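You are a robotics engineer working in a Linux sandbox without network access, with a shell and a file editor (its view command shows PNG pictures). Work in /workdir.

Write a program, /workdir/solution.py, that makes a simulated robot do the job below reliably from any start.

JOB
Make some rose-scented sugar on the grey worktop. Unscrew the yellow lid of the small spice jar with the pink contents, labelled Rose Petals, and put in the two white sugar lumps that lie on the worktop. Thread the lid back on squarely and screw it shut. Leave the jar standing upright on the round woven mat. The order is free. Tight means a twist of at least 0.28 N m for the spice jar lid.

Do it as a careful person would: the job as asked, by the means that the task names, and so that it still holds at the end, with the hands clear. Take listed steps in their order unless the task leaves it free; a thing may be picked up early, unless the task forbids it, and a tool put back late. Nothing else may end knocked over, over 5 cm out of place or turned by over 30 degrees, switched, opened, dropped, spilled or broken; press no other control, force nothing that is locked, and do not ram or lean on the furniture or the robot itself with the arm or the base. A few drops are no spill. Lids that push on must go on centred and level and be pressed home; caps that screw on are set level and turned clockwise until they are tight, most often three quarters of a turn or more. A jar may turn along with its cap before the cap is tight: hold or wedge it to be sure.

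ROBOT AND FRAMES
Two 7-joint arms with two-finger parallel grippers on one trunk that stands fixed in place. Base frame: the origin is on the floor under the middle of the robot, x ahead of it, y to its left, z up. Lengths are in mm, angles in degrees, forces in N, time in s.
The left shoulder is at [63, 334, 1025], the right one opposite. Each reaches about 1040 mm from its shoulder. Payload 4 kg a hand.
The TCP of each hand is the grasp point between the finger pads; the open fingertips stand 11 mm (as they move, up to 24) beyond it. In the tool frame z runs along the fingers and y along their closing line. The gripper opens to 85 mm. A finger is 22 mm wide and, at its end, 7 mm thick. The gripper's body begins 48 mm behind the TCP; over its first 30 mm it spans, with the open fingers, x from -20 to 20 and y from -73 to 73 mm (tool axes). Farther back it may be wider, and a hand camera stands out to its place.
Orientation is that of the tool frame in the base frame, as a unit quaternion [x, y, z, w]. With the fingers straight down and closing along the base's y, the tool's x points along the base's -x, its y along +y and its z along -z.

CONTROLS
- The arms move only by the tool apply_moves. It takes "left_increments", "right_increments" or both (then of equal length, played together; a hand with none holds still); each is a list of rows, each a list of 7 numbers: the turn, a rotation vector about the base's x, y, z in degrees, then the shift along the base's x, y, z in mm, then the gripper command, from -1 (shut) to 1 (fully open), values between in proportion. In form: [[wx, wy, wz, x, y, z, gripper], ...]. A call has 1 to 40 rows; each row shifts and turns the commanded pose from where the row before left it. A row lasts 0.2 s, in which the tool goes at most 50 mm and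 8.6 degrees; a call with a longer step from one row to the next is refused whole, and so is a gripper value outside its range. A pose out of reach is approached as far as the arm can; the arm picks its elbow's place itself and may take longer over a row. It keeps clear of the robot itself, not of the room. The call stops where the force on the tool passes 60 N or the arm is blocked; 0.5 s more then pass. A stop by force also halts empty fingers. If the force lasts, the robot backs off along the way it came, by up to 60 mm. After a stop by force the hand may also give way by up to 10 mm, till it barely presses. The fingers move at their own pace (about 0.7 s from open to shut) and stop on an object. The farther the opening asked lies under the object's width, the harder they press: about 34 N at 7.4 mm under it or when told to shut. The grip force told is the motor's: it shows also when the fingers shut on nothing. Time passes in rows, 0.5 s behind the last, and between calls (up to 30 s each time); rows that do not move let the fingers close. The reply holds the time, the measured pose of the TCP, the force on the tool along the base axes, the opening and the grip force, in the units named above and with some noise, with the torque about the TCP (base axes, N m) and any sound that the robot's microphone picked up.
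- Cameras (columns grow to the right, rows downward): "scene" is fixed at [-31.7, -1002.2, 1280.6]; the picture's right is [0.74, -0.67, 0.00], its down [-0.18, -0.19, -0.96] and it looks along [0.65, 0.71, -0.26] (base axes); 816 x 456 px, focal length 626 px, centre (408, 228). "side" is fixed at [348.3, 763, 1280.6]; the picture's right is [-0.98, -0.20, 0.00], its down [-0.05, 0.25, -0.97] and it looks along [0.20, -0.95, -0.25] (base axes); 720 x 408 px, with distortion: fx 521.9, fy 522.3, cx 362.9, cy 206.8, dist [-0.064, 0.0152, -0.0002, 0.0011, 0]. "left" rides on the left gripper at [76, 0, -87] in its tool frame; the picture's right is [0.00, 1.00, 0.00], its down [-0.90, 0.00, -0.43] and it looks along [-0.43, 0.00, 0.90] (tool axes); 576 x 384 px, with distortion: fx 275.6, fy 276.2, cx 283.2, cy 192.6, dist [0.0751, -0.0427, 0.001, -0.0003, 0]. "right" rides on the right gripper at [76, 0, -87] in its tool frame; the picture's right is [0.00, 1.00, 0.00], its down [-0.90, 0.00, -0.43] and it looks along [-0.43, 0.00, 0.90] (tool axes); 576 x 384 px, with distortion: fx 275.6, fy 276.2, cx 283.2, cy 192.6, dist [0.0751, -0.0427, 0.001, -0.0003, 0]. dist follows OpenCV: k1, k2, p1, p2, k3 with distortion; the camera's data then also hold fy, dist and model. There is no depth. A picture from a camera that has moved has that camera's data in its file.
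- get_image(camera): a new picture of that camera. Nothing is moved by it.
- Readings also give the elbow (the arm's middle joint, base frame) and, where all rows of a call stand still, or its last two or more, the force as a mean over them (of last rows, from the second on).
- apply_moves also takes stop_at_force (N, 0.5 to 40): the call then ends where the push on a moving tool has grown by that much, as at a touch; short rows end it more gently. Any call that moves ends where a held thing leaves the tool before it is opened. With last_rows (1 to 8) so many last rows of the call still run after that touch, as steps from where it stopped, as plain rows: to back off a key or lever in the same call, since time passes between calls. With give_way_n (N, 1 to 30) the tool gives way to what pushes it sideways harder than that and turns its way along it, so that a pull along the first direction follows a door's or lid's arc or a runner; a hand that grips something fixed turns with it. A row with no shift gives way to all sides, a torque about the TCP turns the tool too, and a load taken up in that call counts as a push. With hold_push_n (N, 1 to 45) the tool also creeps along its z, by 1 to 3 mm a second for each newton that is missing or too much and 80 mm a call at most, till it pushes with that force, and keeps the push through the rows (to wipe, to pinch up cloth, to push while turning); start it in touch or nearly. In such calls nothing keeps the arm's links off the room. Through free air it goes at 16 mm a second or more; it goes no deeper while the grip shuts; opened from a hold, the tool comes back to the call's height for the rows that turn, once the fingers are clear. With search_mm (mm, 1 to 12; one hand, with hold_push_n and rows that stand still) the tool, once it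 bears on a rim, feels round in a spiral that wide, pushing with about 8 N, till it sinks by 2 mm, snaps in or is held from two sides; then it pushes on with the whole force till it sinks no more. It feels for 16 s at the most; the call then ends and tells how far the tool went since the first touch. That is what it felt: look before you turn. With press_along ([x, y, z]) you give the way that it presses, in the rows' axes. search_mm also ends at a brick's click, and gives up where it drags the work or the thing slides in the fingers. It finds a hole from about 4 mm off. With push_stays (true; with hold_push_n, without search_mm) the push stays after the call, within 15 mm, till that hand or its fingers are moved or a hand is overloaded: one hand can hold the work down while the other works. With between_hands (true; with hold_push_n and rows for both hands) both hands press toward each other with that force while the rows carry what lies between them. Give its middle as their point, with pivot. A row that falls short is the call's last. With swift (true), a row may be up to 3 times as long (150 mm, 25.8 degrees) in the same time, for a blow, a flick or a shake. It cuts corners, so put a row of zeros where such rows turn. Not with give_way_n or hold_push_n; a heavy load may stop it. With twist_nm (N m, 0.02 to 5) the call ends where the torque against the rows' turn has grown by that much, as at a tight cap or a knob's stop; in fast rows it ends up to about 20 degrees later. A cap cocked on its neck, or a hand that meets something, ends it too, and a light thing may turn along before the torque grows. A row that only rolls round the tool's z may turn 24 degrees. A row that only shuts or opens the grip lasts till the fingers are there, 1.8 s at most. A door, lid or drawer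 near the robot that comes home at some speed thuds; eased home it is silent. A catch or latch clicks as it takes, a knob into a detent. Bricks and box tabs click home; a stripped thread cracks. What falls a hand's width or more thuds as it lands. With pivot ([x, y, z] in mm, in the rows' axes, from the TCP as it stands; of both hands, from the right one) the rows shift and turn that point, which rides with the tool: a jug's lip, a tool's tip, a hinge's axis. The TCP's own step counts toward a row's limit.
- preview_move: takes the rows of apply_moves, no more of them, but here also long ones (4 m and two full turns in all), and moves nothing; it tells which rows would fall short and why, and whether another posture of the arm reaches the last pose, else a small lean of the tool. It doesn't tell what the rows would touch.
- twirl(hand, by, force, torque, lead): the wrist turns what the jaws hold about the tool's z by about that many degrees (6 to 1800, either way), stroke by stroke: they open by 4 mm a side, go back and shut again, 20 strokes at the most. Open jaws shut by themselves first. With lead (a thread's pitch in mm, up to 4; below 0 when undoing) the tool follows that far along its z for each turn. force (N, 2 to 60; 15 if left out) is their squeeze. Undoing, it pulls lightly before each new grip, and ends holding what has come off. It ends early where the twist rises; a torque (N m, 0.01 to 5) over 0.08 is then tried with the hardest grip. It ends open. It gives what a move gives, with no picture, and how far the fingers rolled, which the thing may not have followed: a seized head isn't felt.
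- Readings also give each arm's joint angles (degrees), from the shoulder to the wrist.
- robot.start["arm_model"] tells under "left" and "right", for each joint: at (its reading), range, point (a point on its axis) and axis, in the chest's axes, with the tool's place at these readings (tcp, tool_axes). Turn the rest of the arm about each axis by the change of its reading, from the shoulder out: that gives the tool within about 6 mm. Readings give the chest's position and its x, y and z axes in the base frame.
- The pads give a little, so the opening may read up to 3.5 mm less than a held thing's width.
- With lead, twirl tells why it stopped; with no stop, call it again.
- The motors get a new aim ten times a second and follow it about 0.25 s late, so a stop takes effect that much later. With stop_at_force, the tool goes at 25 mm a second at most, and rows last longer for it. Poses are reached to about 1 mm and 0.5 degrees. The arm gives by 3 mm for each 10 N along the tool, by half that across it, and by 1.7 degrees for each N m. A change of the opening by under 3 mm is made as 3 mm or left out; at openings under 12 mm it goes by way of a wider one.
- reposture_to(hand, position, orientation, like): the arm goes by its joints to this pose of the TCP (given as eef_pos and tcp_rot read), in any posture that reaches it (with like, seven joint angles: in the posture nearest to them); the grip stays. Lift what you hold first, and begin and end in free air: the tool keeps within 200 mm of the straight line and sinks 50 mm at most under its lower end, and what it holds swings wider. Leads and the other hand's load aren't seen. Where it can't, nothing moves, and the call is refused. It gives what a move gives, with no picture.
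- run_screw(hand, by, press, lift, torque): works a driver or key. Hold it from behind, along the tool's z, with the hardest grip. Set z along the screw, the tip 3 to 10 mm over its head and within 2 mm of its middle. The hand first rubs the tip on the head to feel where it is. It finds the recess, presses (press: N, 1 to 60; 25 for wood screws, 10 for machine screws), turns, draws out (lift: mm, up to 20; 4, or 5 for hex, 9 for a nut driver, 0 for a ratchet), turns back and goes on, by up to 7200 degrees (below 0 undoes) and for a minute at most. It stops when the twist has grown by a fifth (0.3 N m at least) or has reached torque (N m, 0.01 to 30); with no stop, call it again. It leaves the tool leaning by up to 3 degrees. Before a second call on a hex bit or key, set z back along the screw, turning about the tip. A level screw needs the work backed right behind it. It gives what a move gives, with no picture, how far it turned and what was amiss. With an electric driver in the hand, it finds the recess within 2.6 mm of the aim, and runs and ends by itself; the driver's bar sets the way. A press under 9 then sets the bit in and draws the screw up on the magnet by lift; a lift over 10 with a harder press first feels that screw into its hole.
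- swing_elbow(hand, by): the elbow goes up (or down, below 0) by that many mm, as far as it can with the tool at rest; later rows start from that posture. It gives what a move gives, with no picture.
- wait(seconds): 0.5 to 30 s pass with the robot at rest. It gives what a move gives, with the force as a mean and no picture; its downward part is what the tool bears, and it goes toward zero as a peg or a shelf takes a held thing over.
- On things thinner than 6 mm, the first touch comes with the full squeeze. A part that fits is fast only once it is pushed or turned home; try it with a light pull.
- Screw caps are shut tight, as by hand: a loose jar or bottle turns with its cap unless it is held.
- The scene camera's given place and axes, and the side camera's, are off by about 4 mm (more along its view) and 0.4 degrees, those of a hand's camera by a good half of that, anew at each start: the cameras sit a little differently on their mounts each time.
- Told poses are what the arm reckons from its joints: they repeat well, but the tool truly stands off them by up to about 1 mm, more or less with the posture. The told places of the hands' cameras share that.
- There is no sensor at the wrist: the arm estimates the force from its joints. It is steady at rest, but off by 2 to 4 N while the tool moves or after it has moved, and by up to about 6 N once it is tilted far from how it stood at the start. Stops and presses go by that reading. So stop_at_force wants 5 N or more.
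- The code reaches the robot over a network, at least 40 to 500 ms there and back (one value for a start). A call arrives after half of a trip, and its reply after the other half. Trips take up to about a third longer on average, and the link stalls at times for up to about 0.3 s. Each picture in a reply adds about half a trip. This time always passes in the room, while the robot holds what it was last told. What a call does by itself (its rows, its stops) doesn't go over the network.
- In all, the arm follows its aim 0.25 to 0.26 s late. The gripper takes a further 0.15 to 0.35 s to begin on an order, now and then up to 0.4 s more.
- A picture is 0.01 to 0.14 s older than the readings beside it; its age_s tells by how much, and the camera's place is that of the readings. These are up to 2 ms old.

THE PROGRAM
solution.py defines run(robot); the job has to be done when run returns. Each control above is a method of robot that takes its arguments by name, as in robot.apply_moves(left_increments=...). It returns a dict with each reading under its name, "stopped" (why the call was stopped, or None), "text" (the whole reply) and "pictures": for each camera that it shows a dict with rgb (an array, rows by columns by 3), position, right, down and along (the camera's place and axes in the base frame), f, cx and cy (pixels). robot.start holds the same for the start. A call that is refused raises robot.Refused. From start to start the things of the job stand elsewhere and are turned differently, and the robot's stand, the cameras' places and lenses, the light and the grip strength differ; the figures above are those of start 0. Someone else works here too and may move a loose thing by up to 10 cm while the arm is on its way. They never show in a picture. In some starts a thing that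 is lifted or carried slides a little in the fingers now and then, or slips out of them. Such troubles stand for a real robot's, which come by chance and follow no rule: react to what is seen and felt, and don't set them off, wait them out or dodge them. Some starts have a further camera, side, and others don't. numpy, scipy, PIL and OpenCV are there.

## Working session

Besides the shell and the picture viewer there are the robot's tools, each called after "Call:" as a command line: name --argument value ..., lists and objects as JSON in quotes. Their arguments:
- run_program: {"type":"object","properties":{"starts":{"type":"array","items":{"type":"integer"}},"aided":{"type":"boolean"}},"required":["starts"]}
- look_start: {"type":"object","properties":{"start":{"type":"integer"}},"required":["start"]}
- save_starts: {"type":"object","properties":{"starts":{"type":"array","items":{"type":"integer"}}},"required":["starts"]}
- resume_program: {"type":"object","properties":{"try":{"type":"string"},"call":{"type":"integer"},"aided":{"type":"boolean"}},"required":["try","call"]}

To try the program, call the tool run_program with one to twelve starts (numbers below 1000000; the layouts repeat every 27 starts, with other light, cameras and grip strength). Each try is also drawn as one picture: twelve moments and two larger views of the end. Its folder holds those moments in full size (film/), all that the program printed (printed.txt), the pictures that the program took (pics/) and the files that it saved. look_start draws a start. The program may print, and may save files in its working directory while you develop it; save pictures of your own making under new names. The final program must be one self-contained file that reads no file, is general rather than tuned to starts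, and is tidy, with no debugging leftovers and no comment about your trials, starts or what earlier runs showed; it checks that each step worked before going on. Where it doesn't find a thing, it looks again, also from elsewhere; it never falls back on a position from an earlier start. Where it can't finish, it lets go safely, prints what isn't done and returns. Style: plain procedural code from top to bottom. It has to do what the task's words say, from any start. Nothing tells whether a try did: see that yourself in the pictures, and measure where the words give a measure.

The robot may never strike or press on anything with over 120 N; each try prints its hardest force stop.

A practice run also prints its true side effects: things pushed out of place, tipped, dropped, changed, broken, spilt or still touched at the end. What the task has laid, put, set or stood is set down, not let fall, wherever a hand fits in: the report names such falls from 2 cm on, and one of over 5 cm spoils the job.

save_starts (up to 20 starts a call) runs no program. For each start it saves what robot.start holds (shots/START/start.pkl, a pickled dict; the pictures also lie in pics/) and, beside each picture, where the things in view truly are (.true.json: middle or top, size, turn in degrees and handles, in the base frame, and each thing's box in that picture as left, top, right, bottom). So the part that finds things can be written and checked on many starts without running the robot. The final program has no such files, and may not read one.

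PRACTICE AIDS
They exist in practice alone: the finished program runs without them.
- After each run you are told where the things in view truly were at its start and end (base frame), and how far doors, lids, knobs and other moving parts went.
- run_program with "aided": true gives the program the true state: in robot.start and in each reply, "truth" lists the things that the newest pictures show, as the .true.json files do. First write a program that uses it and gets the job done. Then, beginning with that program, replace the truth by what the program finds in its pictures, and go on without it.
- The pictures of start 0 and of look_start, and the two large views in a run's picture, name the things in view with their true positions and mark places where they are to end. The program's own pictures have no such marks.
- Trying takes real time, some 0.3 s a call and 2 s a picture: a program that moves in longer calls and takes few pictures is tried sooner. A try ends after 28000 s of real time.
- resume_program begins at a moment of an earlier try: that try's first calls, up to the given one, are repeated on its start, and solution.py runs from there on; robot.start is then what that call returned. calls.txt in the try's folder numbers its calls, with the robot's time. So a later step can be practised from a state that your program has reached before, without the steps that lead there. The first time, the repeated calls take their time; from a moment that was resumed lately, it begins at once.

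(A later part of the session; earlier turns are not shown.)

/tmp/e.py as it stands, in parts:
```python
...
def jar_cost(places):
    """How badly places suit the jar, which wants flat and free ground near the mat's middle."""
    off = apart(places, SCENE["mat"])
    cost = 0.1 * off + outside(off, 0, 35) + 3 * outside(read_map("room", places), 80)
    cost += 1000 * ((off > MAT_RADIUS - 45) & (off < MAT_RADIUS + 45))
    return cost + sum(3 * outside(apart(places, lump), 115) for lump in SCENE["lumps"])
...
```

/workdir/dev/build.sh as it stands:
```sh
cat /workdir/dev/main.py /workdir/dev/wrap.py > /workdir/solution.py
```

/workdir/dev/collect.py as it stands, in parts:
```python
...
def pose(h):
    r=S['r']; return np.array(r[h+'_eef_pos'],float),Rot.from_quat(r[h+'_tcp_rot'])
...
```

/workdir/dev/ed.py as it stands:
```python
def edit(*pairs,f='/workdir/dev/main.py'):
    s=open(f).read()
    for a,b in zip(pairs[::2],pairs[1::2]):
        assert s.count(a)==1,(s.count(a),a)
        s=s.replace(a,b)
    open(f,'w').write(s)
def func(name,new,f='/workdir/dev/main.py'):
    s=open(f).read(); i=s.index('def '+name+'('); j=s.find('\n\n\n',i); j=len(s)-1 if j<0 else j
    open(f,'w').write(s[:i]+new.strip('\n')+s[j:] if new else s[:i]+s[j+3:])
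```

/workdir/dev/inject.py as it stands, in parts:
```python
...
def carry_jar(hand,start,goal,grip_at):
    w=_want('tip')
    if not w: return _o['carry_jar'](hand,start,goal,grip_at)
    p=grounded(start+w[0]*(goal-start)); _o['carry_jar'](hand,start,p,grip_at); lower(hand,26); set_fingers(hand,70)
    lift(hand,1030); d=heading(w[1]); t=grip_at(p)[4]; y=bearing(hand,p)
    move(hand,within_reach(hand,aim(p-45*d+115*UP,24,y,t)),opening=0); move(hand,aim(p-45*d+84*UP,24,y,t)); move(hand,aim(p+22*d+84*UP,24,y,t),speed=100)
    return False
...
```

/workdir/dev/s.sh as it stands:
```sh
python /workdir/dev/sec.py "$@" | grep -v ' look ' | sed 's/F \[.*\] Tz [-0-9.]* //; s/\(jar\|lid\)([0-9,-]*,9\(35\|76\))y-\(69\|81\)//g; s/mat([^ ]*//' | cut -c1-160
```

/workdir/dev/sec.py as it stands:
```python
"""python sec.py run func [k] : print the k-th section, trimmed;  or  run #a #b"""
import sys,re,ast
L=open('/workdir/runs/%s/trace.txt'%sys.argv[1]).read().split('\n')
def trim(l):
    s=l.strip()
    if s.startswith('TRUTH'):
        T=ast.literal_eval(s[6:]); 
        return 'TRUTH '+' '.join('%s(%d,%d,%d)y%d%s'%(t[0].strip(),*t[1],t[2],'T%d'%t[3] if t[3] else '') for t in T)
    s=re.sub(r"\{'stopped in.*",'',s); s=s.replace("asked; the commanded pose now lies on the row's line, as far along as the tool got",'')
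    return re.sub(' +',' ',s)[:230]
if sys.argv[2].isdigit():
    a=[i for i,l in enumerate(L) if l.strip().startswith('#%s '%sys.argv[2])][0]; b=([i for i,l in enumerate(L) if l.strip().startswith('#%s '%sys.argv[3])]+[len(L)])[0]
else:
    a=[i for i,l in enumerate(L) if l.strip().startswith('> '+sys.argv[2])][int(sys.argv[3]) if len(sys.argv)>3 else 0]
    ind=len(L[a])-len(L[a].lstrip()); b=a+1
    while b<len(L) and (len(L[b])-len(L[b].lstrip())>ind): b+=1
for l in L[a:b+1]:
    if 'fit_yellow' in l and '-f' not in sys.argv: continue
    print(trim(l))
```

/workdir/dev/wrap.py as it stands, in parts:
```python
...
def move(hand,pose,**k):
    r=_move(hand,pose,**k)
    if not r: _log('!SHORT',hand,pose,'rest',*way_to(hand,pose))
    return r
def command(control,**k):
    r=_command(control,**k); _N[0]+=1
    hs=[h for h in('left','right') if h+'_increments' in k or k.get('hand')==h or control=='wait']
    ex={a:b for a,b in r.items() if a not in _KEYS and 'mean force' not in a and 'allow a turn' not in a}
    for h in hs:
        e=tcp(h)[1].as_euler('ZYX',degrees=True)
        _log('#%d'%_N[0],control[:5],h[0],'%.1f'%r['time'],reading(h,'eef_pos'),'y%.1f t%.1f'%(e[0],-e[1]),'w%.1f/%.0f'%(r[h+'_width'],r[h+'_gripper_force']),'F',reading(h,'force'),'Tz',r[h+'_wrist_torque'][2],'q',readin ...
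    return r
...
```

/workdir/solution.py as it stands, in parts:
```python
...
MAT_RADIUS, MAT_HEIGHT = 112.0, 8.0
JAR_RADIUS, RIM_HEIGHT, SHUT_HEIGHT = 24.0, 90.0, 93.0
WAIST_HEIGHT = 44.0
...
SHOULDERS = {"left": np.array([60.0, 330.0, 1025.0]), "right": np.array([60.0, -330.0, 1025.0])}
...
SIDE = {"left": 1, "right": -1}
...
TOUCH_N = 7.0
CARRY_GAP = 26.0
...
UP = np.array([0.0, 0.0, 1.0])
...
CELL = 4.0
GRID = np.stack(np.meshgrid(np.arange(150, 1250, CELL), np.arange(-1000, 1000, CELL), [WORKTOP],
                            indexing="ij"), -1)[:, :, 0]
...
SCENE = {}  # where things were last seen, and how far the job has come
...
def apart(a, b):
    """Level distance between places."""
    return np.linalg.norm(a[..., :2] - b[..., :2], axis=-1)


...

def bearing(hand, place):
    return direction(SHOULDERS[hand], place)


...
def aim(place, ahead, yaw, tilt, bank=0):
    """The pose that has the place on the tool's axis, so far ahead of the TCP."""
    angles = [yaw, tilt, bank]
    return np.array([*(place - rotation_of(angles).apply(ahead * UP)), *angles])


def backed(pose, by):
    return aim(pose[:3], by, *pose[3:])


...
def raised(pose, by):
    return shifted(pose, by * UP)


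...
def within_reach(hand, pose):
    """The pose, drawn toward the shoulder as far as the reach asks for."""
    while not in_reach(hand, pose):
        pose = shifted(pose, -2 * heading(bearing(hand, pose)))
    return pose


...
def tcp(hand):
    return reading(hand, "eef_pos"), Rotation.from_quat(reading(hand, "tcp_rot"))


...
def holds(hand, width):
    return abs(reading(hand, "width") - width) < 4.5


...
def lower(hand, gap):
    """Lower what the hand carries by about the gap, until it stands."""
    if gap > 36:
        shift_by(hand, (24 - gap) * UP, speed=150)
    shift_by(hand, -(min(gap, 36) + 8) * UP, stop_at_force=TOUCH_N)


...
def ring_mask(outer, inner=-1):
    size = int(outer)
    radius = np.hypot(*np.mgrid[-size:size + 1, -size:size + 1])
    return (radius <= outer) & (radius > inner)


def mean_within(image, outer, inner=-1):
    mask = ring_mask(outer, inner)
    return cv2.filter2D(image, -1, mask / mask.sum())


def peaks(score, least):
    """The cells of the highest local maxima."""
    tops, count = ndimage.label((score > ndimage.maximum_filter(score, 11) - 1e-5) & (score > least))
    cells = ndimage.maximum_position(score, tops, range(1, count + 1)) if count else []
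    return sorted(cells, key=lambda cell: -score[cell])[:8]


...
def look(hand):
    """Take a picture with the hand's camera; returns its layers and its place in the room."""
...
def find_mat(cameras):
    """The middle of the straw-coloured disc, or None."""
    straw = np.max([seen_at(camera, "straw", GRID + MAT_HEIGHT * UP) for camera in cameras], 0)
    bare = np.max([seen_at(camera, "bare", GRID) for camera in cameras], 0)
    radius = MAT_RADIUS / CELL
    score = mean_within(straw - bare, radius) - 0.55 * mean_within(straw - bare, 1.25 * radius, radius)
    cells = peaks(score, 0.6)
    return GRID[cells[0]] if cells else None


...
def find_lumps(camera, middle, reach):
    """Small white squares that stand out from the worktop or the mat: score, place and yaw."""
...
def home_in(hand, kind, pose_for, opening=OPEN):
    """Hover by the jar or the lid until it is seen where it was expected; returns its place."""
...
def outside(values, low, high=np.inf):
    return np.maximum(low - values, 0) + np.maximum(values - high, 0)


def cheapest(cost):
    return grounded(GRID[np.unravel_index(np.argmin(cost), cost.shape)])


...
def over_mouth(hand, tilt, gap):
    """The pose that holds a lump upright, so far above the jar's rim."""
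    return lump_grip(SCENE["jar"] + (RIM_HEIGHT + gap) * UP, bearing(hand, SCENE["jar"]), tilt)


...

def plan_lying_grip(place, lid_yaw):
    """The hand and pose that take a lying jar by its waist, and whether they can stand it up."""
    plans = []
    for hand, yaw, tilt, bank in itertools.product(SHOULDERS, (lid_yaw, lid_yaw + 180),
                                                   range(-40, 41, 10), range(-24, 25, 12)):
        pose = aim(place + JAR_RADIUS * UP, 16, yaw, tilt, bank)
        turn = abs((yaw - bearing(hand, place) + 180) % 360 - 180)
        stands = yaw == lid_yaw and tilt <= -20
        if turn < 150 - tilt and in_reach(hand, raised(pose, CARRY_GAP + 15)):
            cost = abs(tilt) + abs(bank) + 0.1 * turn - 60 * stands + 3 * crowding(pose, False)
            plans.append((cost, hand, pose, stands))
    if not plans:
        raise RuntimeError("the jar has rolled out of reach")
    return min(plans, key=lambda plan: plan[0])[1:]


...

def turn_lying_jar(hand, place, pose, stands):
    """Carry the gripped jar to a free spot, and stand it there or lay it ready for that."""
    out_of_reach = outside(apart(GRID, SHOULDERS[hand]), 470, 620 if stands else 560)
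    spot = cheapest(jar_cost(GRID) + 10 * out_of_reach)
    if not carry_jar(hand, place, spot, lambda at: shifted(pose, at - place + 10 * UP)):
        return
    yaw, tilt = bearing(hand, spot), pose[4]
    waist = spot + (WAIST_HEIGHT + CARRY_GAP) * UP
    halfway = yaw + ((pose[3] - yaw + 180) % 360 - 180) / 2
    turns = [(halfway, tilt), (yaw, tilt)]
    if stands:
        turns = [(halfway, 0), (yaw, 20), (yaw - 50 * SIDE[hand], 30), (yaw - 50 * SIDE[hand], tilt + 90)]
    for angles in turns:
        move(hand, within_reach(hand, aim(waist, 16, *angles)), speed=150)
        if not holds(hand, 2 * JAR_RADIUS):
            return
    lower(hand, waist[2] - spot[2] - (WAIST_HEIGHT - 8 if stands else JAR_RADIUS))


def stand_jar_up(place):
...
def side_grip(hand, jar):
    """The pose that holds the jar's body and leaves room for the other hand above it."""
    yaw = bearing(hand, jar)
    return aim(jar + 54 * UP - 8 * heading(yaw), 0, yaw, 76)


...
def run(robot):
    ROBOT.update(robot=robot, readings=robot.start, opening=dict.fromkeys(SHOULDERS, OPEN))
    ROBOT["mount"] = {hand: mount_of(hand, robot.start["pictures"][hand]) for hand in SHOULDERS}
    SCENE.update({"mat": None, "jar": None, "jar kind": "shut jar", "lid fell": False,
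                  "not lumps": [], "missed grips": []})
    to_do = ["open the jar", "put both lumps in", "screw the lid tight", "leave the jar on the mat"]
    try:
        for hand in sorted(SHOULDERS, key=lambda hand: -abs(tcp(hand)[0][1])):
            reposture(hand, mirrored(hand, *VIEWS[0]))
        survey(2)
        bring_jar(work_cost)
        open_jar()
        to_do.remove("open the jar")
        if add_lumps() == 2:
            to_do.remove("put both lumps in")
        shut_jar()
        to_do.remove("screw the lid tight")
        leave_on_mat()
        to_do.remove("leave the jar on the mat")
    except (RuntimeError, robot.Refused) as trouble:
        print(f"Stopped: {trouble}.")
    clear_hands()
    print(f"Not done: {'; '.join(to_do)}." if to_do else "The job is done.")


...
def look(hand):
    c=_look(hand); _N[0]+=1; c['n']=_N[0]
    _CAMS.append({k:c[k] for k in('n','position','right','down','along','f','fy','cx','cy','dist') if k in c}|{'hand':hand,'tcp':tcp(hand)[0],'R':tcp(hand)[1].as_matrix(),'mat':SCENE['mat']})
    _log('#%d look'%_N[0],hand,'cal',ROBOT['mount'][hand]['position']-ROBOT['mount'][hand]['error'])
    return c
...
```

View /workdir/runs/016_start132/film.png

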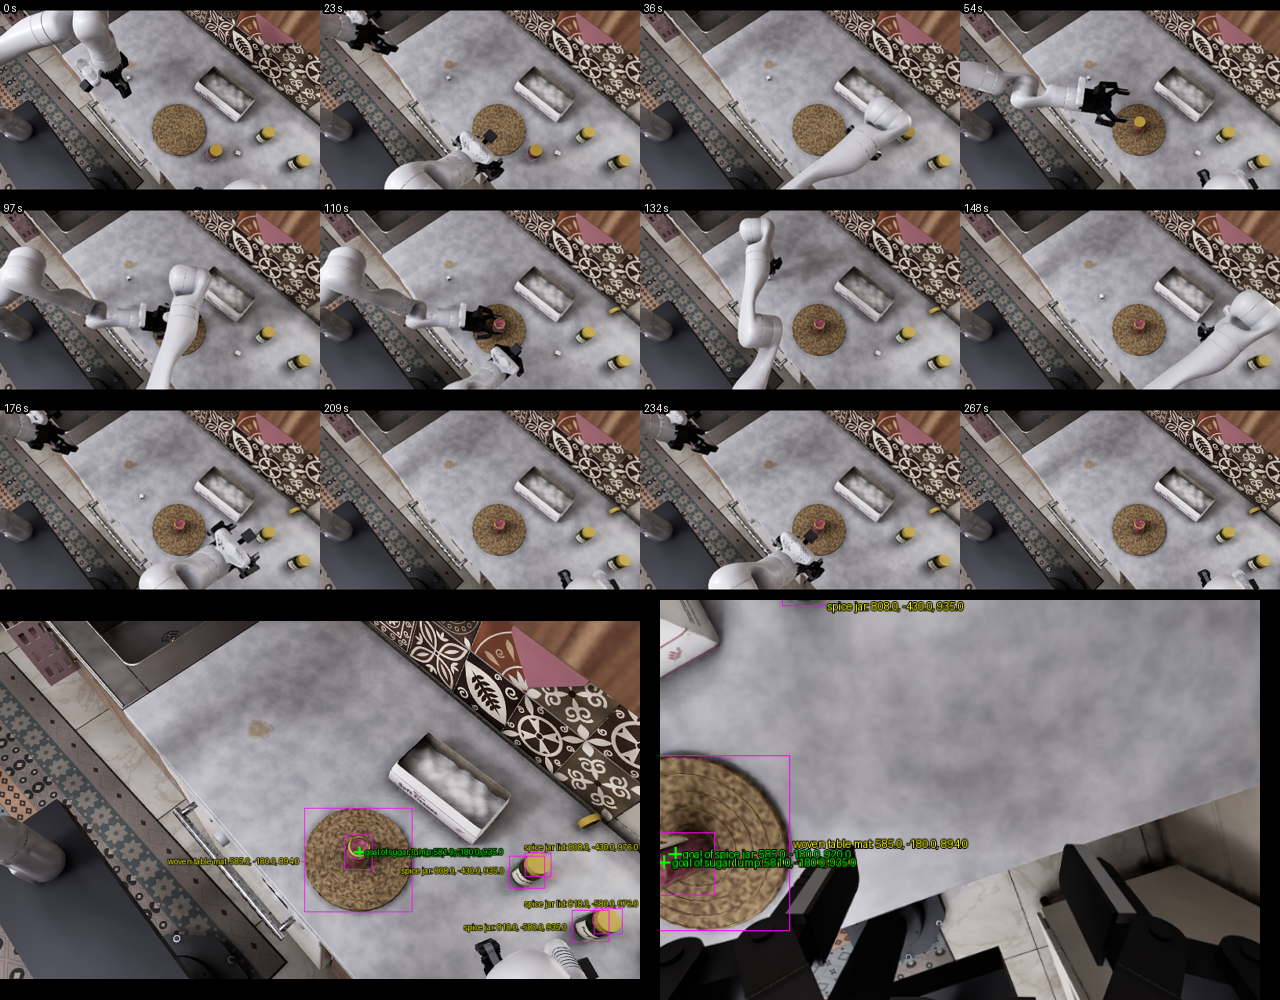

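```bash
cd /workdir/dev; python sec.py 016_start116 149 166 | grep -v TRUTH | cut -c1-190; echo; sh s.sh 016_start111 turn_lying_jar 0 | grep -v TRUTH | head -24
```

```text
#149 apply r 309.5 [ 539.6 -17.1 1180.2] y0.1 t0.2 w60.5/0 F [ 2.7 -1.9 0. ] Tz 0.12 q [ 0 34 0 95 -90 90 38]
#150 apply r 311.7 [ 539.9 -17.3 1179.5] y0.1 t0.1 w41.9/44 F [ 2.5 -1.9 -0.1] Tz 0.15 q [ 0 34 0 95 -90 90 38]
#151 apply l 313.1 [ 540.5 18.3 1180.3] y90.0 t90.0 w60.1/0 F [-2.7 -2.4 0.5] Tz 0.49 q [-12 35 -18 94 -84 81 128]
#152 apply l 315.0 [ 538.9 139.6 1179.6] y90.0 t90.0 w60.1/0 F [-0.5 -1.6 0.2] Tz 0.32 q [-24 36 -15 91 -76 94 126]
#153 apply l 316.1 [ 540.5 139.9 1179.6] y90.0 t90.0 w60.1/0 F [-1.2 -2. 0.4] Tz 0.4 q [-24 36 -15 91 -76 94 126]
#154 apply l 319.0 [ 539.3 322.4 1161.2] y-35.3 t52.6 w60.1/0 F [-3.1 0.2 -0.7] Tz 0.15 q [-28 1 -2 107 -56 56 88]
#155 apply l 322.0 [ 539.8 505.1 1138.8] y20.1 t15.0 w60.1/0 F [-1.6 0.5 0.3] Tz -0.13 q [-14 16 9 73 -3 77 3]
#156 apply r 323.9 [ 540.4 -140.6 1180.2] y0.1 t0.1 w41.9/43 F [ 2.9 -0.5 -0.3] Tz 0.36 q [-11 35 5 92 -83 104 38]
#157 apply r 327.3 [ 540. -138.5 1179.8] y-71.6 t89.6 w41.9/43 F [ 0.8 0.1 -1.5] Tz 0.06 q [-14 35 1 92 -82 102 128]
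#158 apply r 328.8 [ 539.7 -215.5 1170.8] y50.0 t74.1 w7.1/2 F [ 2.2 -2.1 -0.6] Tz 0.34 q [-17 19 9 104 -78 87 118] STOP row 5 (right hand): the held thing left the tool; the commanded pose 
!SHORT right [ 539.6 -322.2 1160. 35. 52.5 0. ] rest [ -0.1 -106.7 -10.8] [-20.6 10.4 -30.9]
#159 apply r 332.5 [ 539.4 -504.6 1139.8] y-19.9 t15.4 w0.0/36 F [-0.4 -2.3 0.2] Tz 0.09 q [-4 16 23 73 -8 77 6]
> lay_lid_aside (right) t=332
#160 apply r 334.4 [ 539.2 -504.5 1139.9] y-19.7 t15.4 w64.5/0 F [-0.4 -2.3 0.2] Tz 0.09 q [-4 16 23 74 -8 77 6]
#161 apply r 335.4 [ 536.1 -503.5 1160.3] y-19.9 t15.4 w64.5/0 F [-0.8 -1.5 0.1] Tz 0.13 q [-4 16 24 70 -8 80 6]
< plan_lid_grip (left, [ 544.4 -506.4 890. ]) = None
> home_in (right, lid, <lambda>) t=335
#162 apply r 337.4 [ 544.9 -506.6 1059.3] y-20.1 t-0.3 w85.2/0 F [ 1.2 -2.5 0.1] Tz -0.33 q [ -8 30 22 66 -11 87 8]
#163 look right cal [ 75.8 1.1 -85.1]
< find_yellow (cam163, lid, [ 544.4 -506.4 890. ]) = None
> search (lid, right) t=337
#164 look right cal [ 75.8 1.1 -85.1]
< find_yellow (cam164, lid, [ 500.7 -491.1 890. ], 550) = None
#165 apply r 340.8 [ 599.5 -379.9 1230.5] y-8.2 t54.8 w85.2/0 F [-2.4 -4.6 0.8] Tz 0.52 q [ 10 -4 13 100 11 29 -13]
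#166 look right cal [ 75.8 1.1 -85.1]

> turn_lying_jar (right, [ 732.1 -393.3 890. ], [ 724.1 -392.8 927.9 176.8 -30. 0. ], True) t=66
> carry_jar (right, [ 732.1 -393.3 890. ], [574. 16. 898.], <lambda>) t=66
< low_way ([ 732.1 -393.3 890. ], [574. 16. 898.]) = ([574. 16. 898.])
#33 apply r 67.7 [ 724.1 -392.4 963.5] y176.6 t-29.8 w49.1/40 q [ 4 34 16 84 -20 35 -163]
#34 apply r 72.0 [567. 16.7 972.8] y177.0 t-29.8 w49.1/41 q [ 85 69 104 87 -72 75 -175]
< carry_jar = True
#35 apply r 73.2 [567. 16.4 973.3] y174.9 t-29.4 w49.1/41 q [ 80 81 122 86 -86 92 -175] {'right hand out of reach, approached as far as the arm can': 'row 2 (ro
!SHORT right [574. 16. 984. 105.4 0. 0. ] rest [ 7. -0.4 10.7] [ 19.6 24.4 -68. ]
#36 apply r 74.3 [566.8 16.5 973.1] y174.9 t-29.4 w49.1/41 q [ 80 81 122 86 -86 92 -175] {'right hand out of reach, approached as far as the arm can': 'row 2 (r
!SHORT right [569.5 12.9 983. 33.9 20. 0. ] rest [ 2.7 -3.6 9.9] [ 61.3 16.6 -130. ]
#37 apply r 75.4 [566.8 16.5 973.2] y174.9 t-29.4 w49.1/41 q [ 80 81 122 86 -86 92 -175] {'right hand out of reach, approached as far as the arm can': 'row 2 (r
!SHORT right [573.2 8. 981.9 83.9 30. 0. ] rest [ 6.4 -8.5 8.7] [ 50.2 42.2 -81.9]
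#38 apply r 76.5 [566.6 17.2 972.3] y174.8 t-28.7 w49.1/41 q [ 80 81 121 86 -86 93 -175] {'right hand out of reach, approached as far as the arm can': 'row 2 (r
!SHORT right [572.5 2.2 976. 83.9 60. 0. ] rest [ 5.9 -15. 3.7] [ 74.2 62.1 -70.3]
#39 apply r 79.2 [566.8 16.3 935.4] y174.6 t-29.1 w48.4/38 q [ 81 84 119 90 -88 90 -174] STOP row 2 (right hand): TOUCH 
#40 apply r 81.0 [566.9 16.3 935.8] y174.6 t-29.2 w66.0/0 q [ 80 84 119 89 -88 90 -174]
```

```bash
cd /workdir/dev; cat > /tmp/e3.py <<'EOF'
import sys; sys.path.insert(0,'/workdir/dev')
from ed import *
func('turn_lying_jar','''
def turn_lying_jar(hand, place, pose, stands):
    """Carry the gripped jar to a free spot, and stand it there or lay it ready for that."""
    out_of_reach = outside(apart(GRID, SHOULDERS[hand]), 470, 620 if stands else 560)
    spot = cheapest(jar_cost(GRID) + 10 * out_of_reach)
    turn, tilt, bank = wrapped(pose[3] - bearing(hand, place)), pose[4], pose[5]
    if not carry_jar(hand, place, spot, lambda at: lying_grip(
            at + 10 * UP, bearing(hand, at) + turn, tilt, bank)):
        return
    waist = spot + (WAIST_HEIGHT + CARRY_GAP) * UP
    steps = [(turn / 2, tilt), (0, tilt)]
    if stands:
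        steps = [(turn / 2, 0), (0, 20), (-50 * SIDE[hand], 30), (-50 * SIDE[hand], tilt + 90)]
    for turn, tilt in steps:
        move(hand, within_reach(hand, aim(waist, 16, bearing(hand, spot) + turn, tilt)), speed=150)
        if not holds(hand, 2 * JAR_RADIUS):
            return
    lower(hand, waist[2] - spot[2] - (WAIST_HEIGHT - 8 if stands else JAR_RADIUS))
''')
edit('''def bearing(hand, place):''','''def wrapped(degrees):
    return (degrees + 180) % 360 - 180


def bearing(hand, place):''',
'''def plan_lying_grip(place, lid_yaw):''','''def lying_grip(place, yaw, tilt, bank):
    return aim(place + JAR_RADIUS * UP, 16, yaw, tilt, bank)


def plan_lying_grip(place, lid_yaw):''',
'''        pose = aim(place + JAR_RADIUS * UP, 16, yaw, tilt, bank)
        turn = abs((yaw - bearing(hand, place) + 180) % 360 - 180)
''','''        pose = lying_grip(place, yaw, tilt, bank)
        turn = abs(wrapped(yaw - bearing(hand, place)))
''',
'''    except (RuntimeError, robot.Refused) as trouble:''','''    except Exception as trouble:''')
edit('''e=tcp(h)[1].as_euler('ZYX',degrees=True)''','''import warnings; warnings.filterwarnings('ignore',message='Gimbal'); e=tcp(h)[1].as_euler('ZYX',degrees=True)''',f='/workdir/dev/wrap.py')
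EOF
python /tmp/e3.py; awk 'length>100{print FILENAME":"NR": "$0}' main.py; python -m pyflakes main.py 2>&1 | head
```

```text
main.py:340:     tops, count = ndimage.label((score > ndimage.maximum_filter(score, 11) - 1e-5) & (score > least))
main.py:503:     score = mean_within(straw - bare, radius) - 0.55 * mean_within(straw - bare, 1.25 * radius, radius)
main.py:580:     return CELL * (ndimage.distance_transform_edt(~blocked) - ndimage.distance_transform_edt(blocked))
main.py:588:     blocked = ndimage.binary_opening(~free, ring_mask(36 / CELL)) | (~free & (mean_within(lids, 4) > 0.1))
main.py:643:     return 10 * (outside(above, 420, 620) + outside(beside, 630, 940)) + 0.2 * outside(above, 420, 570)
main.py:878:         jar = home_in(hand, SCENE["jar kind"], lambda at: raised(backed(side_grip(hand, at), 50), 75))
main.py:1077:     lumps = [lump for lump in find_lumps(look(hand), expected, reach + 50) if apart(lump[1], expected) < reach]
main.py:1078:     return max(lumps, key=lambda lump: lump[0] / (60 + apart(lump[1], expected)))[1:] if lumps else None
main.py:1136:             move(hand, over_mouth(hand, tilt, 8.5 * np.sin(np.radians(tilt)) - 4), stop_at_force=TOUCH_N)
python3.13: No module named pyflakes
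```

```bash
cd /workdir/dev; cat > /tmp/e4.py <<'EOF'
import sys; sys.path.insert(0,'/workdir/dev')
from ed import *
edit('''    tops, count = ndimage.label((score > ndimage.maximum_filter(score, 11) - 1e-5) & (score > least))
''','''    highest = score > ndimage.maximum_filter(score, 11) - 1e-5
    tops, count = ndimage.label(highest & (score > least))
''',
'''    radius = MAT_RADIUS / CELL
    score = mean_within(straw - bare, radius) - 0.55 * mean_within(straw - bare, 1.25 * radius, radius)
    cells = peaks(score, 0.6)
''','''    woven, radius = straw - bare, MAT_RADIUS / CELL
    score = mean_within(woven, radius) - 0.55 * mean_within(woven, 1.25 * radius, radius)
    cells = peaks(score, 0.6)
''',
'''    return CELL * (ndimage.distance_transform_edt(~blocked) - ndimage.distance_transform_edt(blocked))
''','''    """How far each cell lies from the blocked ones; below 0 among them."""
    without, within = (ndimage.distance_transform_edt(cells) for cells in (~blocked, blocked))
    return CELL * (without - within)
''',
'''    blocked = ndimage.binary_opening(~free, ring_mask(36 / CELL)) | (~free & (mean_within(lids, 4) > 0.1))
''','''    blocked = ndimage.binary_opening(~free, ring_mask(36 / CELL))
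    blocked |= ~free & (mean_within(lids, 4) > 0.1)
''',
'''    return 10 * (outside(above, 420, 620) + outside(beside, 630, 940)) + 0.2 * outside(above, 420, 570)
''','''    out_of_reach = outside(above, 420, 620) + outside(beside, 630, 940)
    return 10 * out_of_reach + 0.2 * outside(above, 420, 570)
''',
'''        jar = home_in(hand, SCENE["jar kind"], lambda at: raised(backed(side_grip(hand, at), 50), 75))
''','''        jar = home_in(hand, SCENE["jar kind"],
                      lambda at: raised(backed(side_grip(hand, at), 50), 75))
''',
'''    lumps = [lump for lump in find_lumps(look(hand), expected, reach + 50) if apart(lump[1], expected) < reach]
    return max(lumps, key=lambda lump: lump[0] / (60 + apart(lump[1], expected)))[1:] if lumps else None
''','''    lumps = [(score / (60 + apart(place, expected)), place, yaw)
             for score, place, yaw in find_lumps(look(hand), expected, reach + 50)
             if apart(place, expected) < reach]
    return max(lumps, key=lambda lump: lump[0])[1:] if lumps else None
''',
'''            move(hand, over_mouth(hand, tilt, 8.5 * np.sin(np.radians(tilt)) - 4), stop_at_force=TOUCH_N)
''','''            lowest = over_mouth(hand, tilt, 8.5 * np.sin(np.radians(tilt)) - 4)
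            move(hand, lowest, stop_at_force=TOUCH_N)
''')
EOF
python /tmp/e4.py; awk 'length>100{print FILENAME":"NR": "$0}' main.py; python - <<'EOF'
import re
s=open('/workdir/dev/main.py').read()
for n in re.findall(r'^def (\w+)',s,re.M)+re.findall(r'\b[A-Z][A-Z_]{2,}\b',s):
    if len(re.findall(r'\b'+n+r'\b',s))<2: print('unused',n)
EOF
sh build.sh; tail -3 ../solution.py | cut -c1-80
```

```text
unused run
unused INTER_LINEAR
    except Exception: _log(_tb.format_exc()); print(_tb.format_exc()[-600:])
    print('t=%.0f'%ROBOT['readings']['time'])
    open('trace.txt','w').write('\n'.join(_LOG)+'\n'); _pk.dump(_CAMS,open('cams
```

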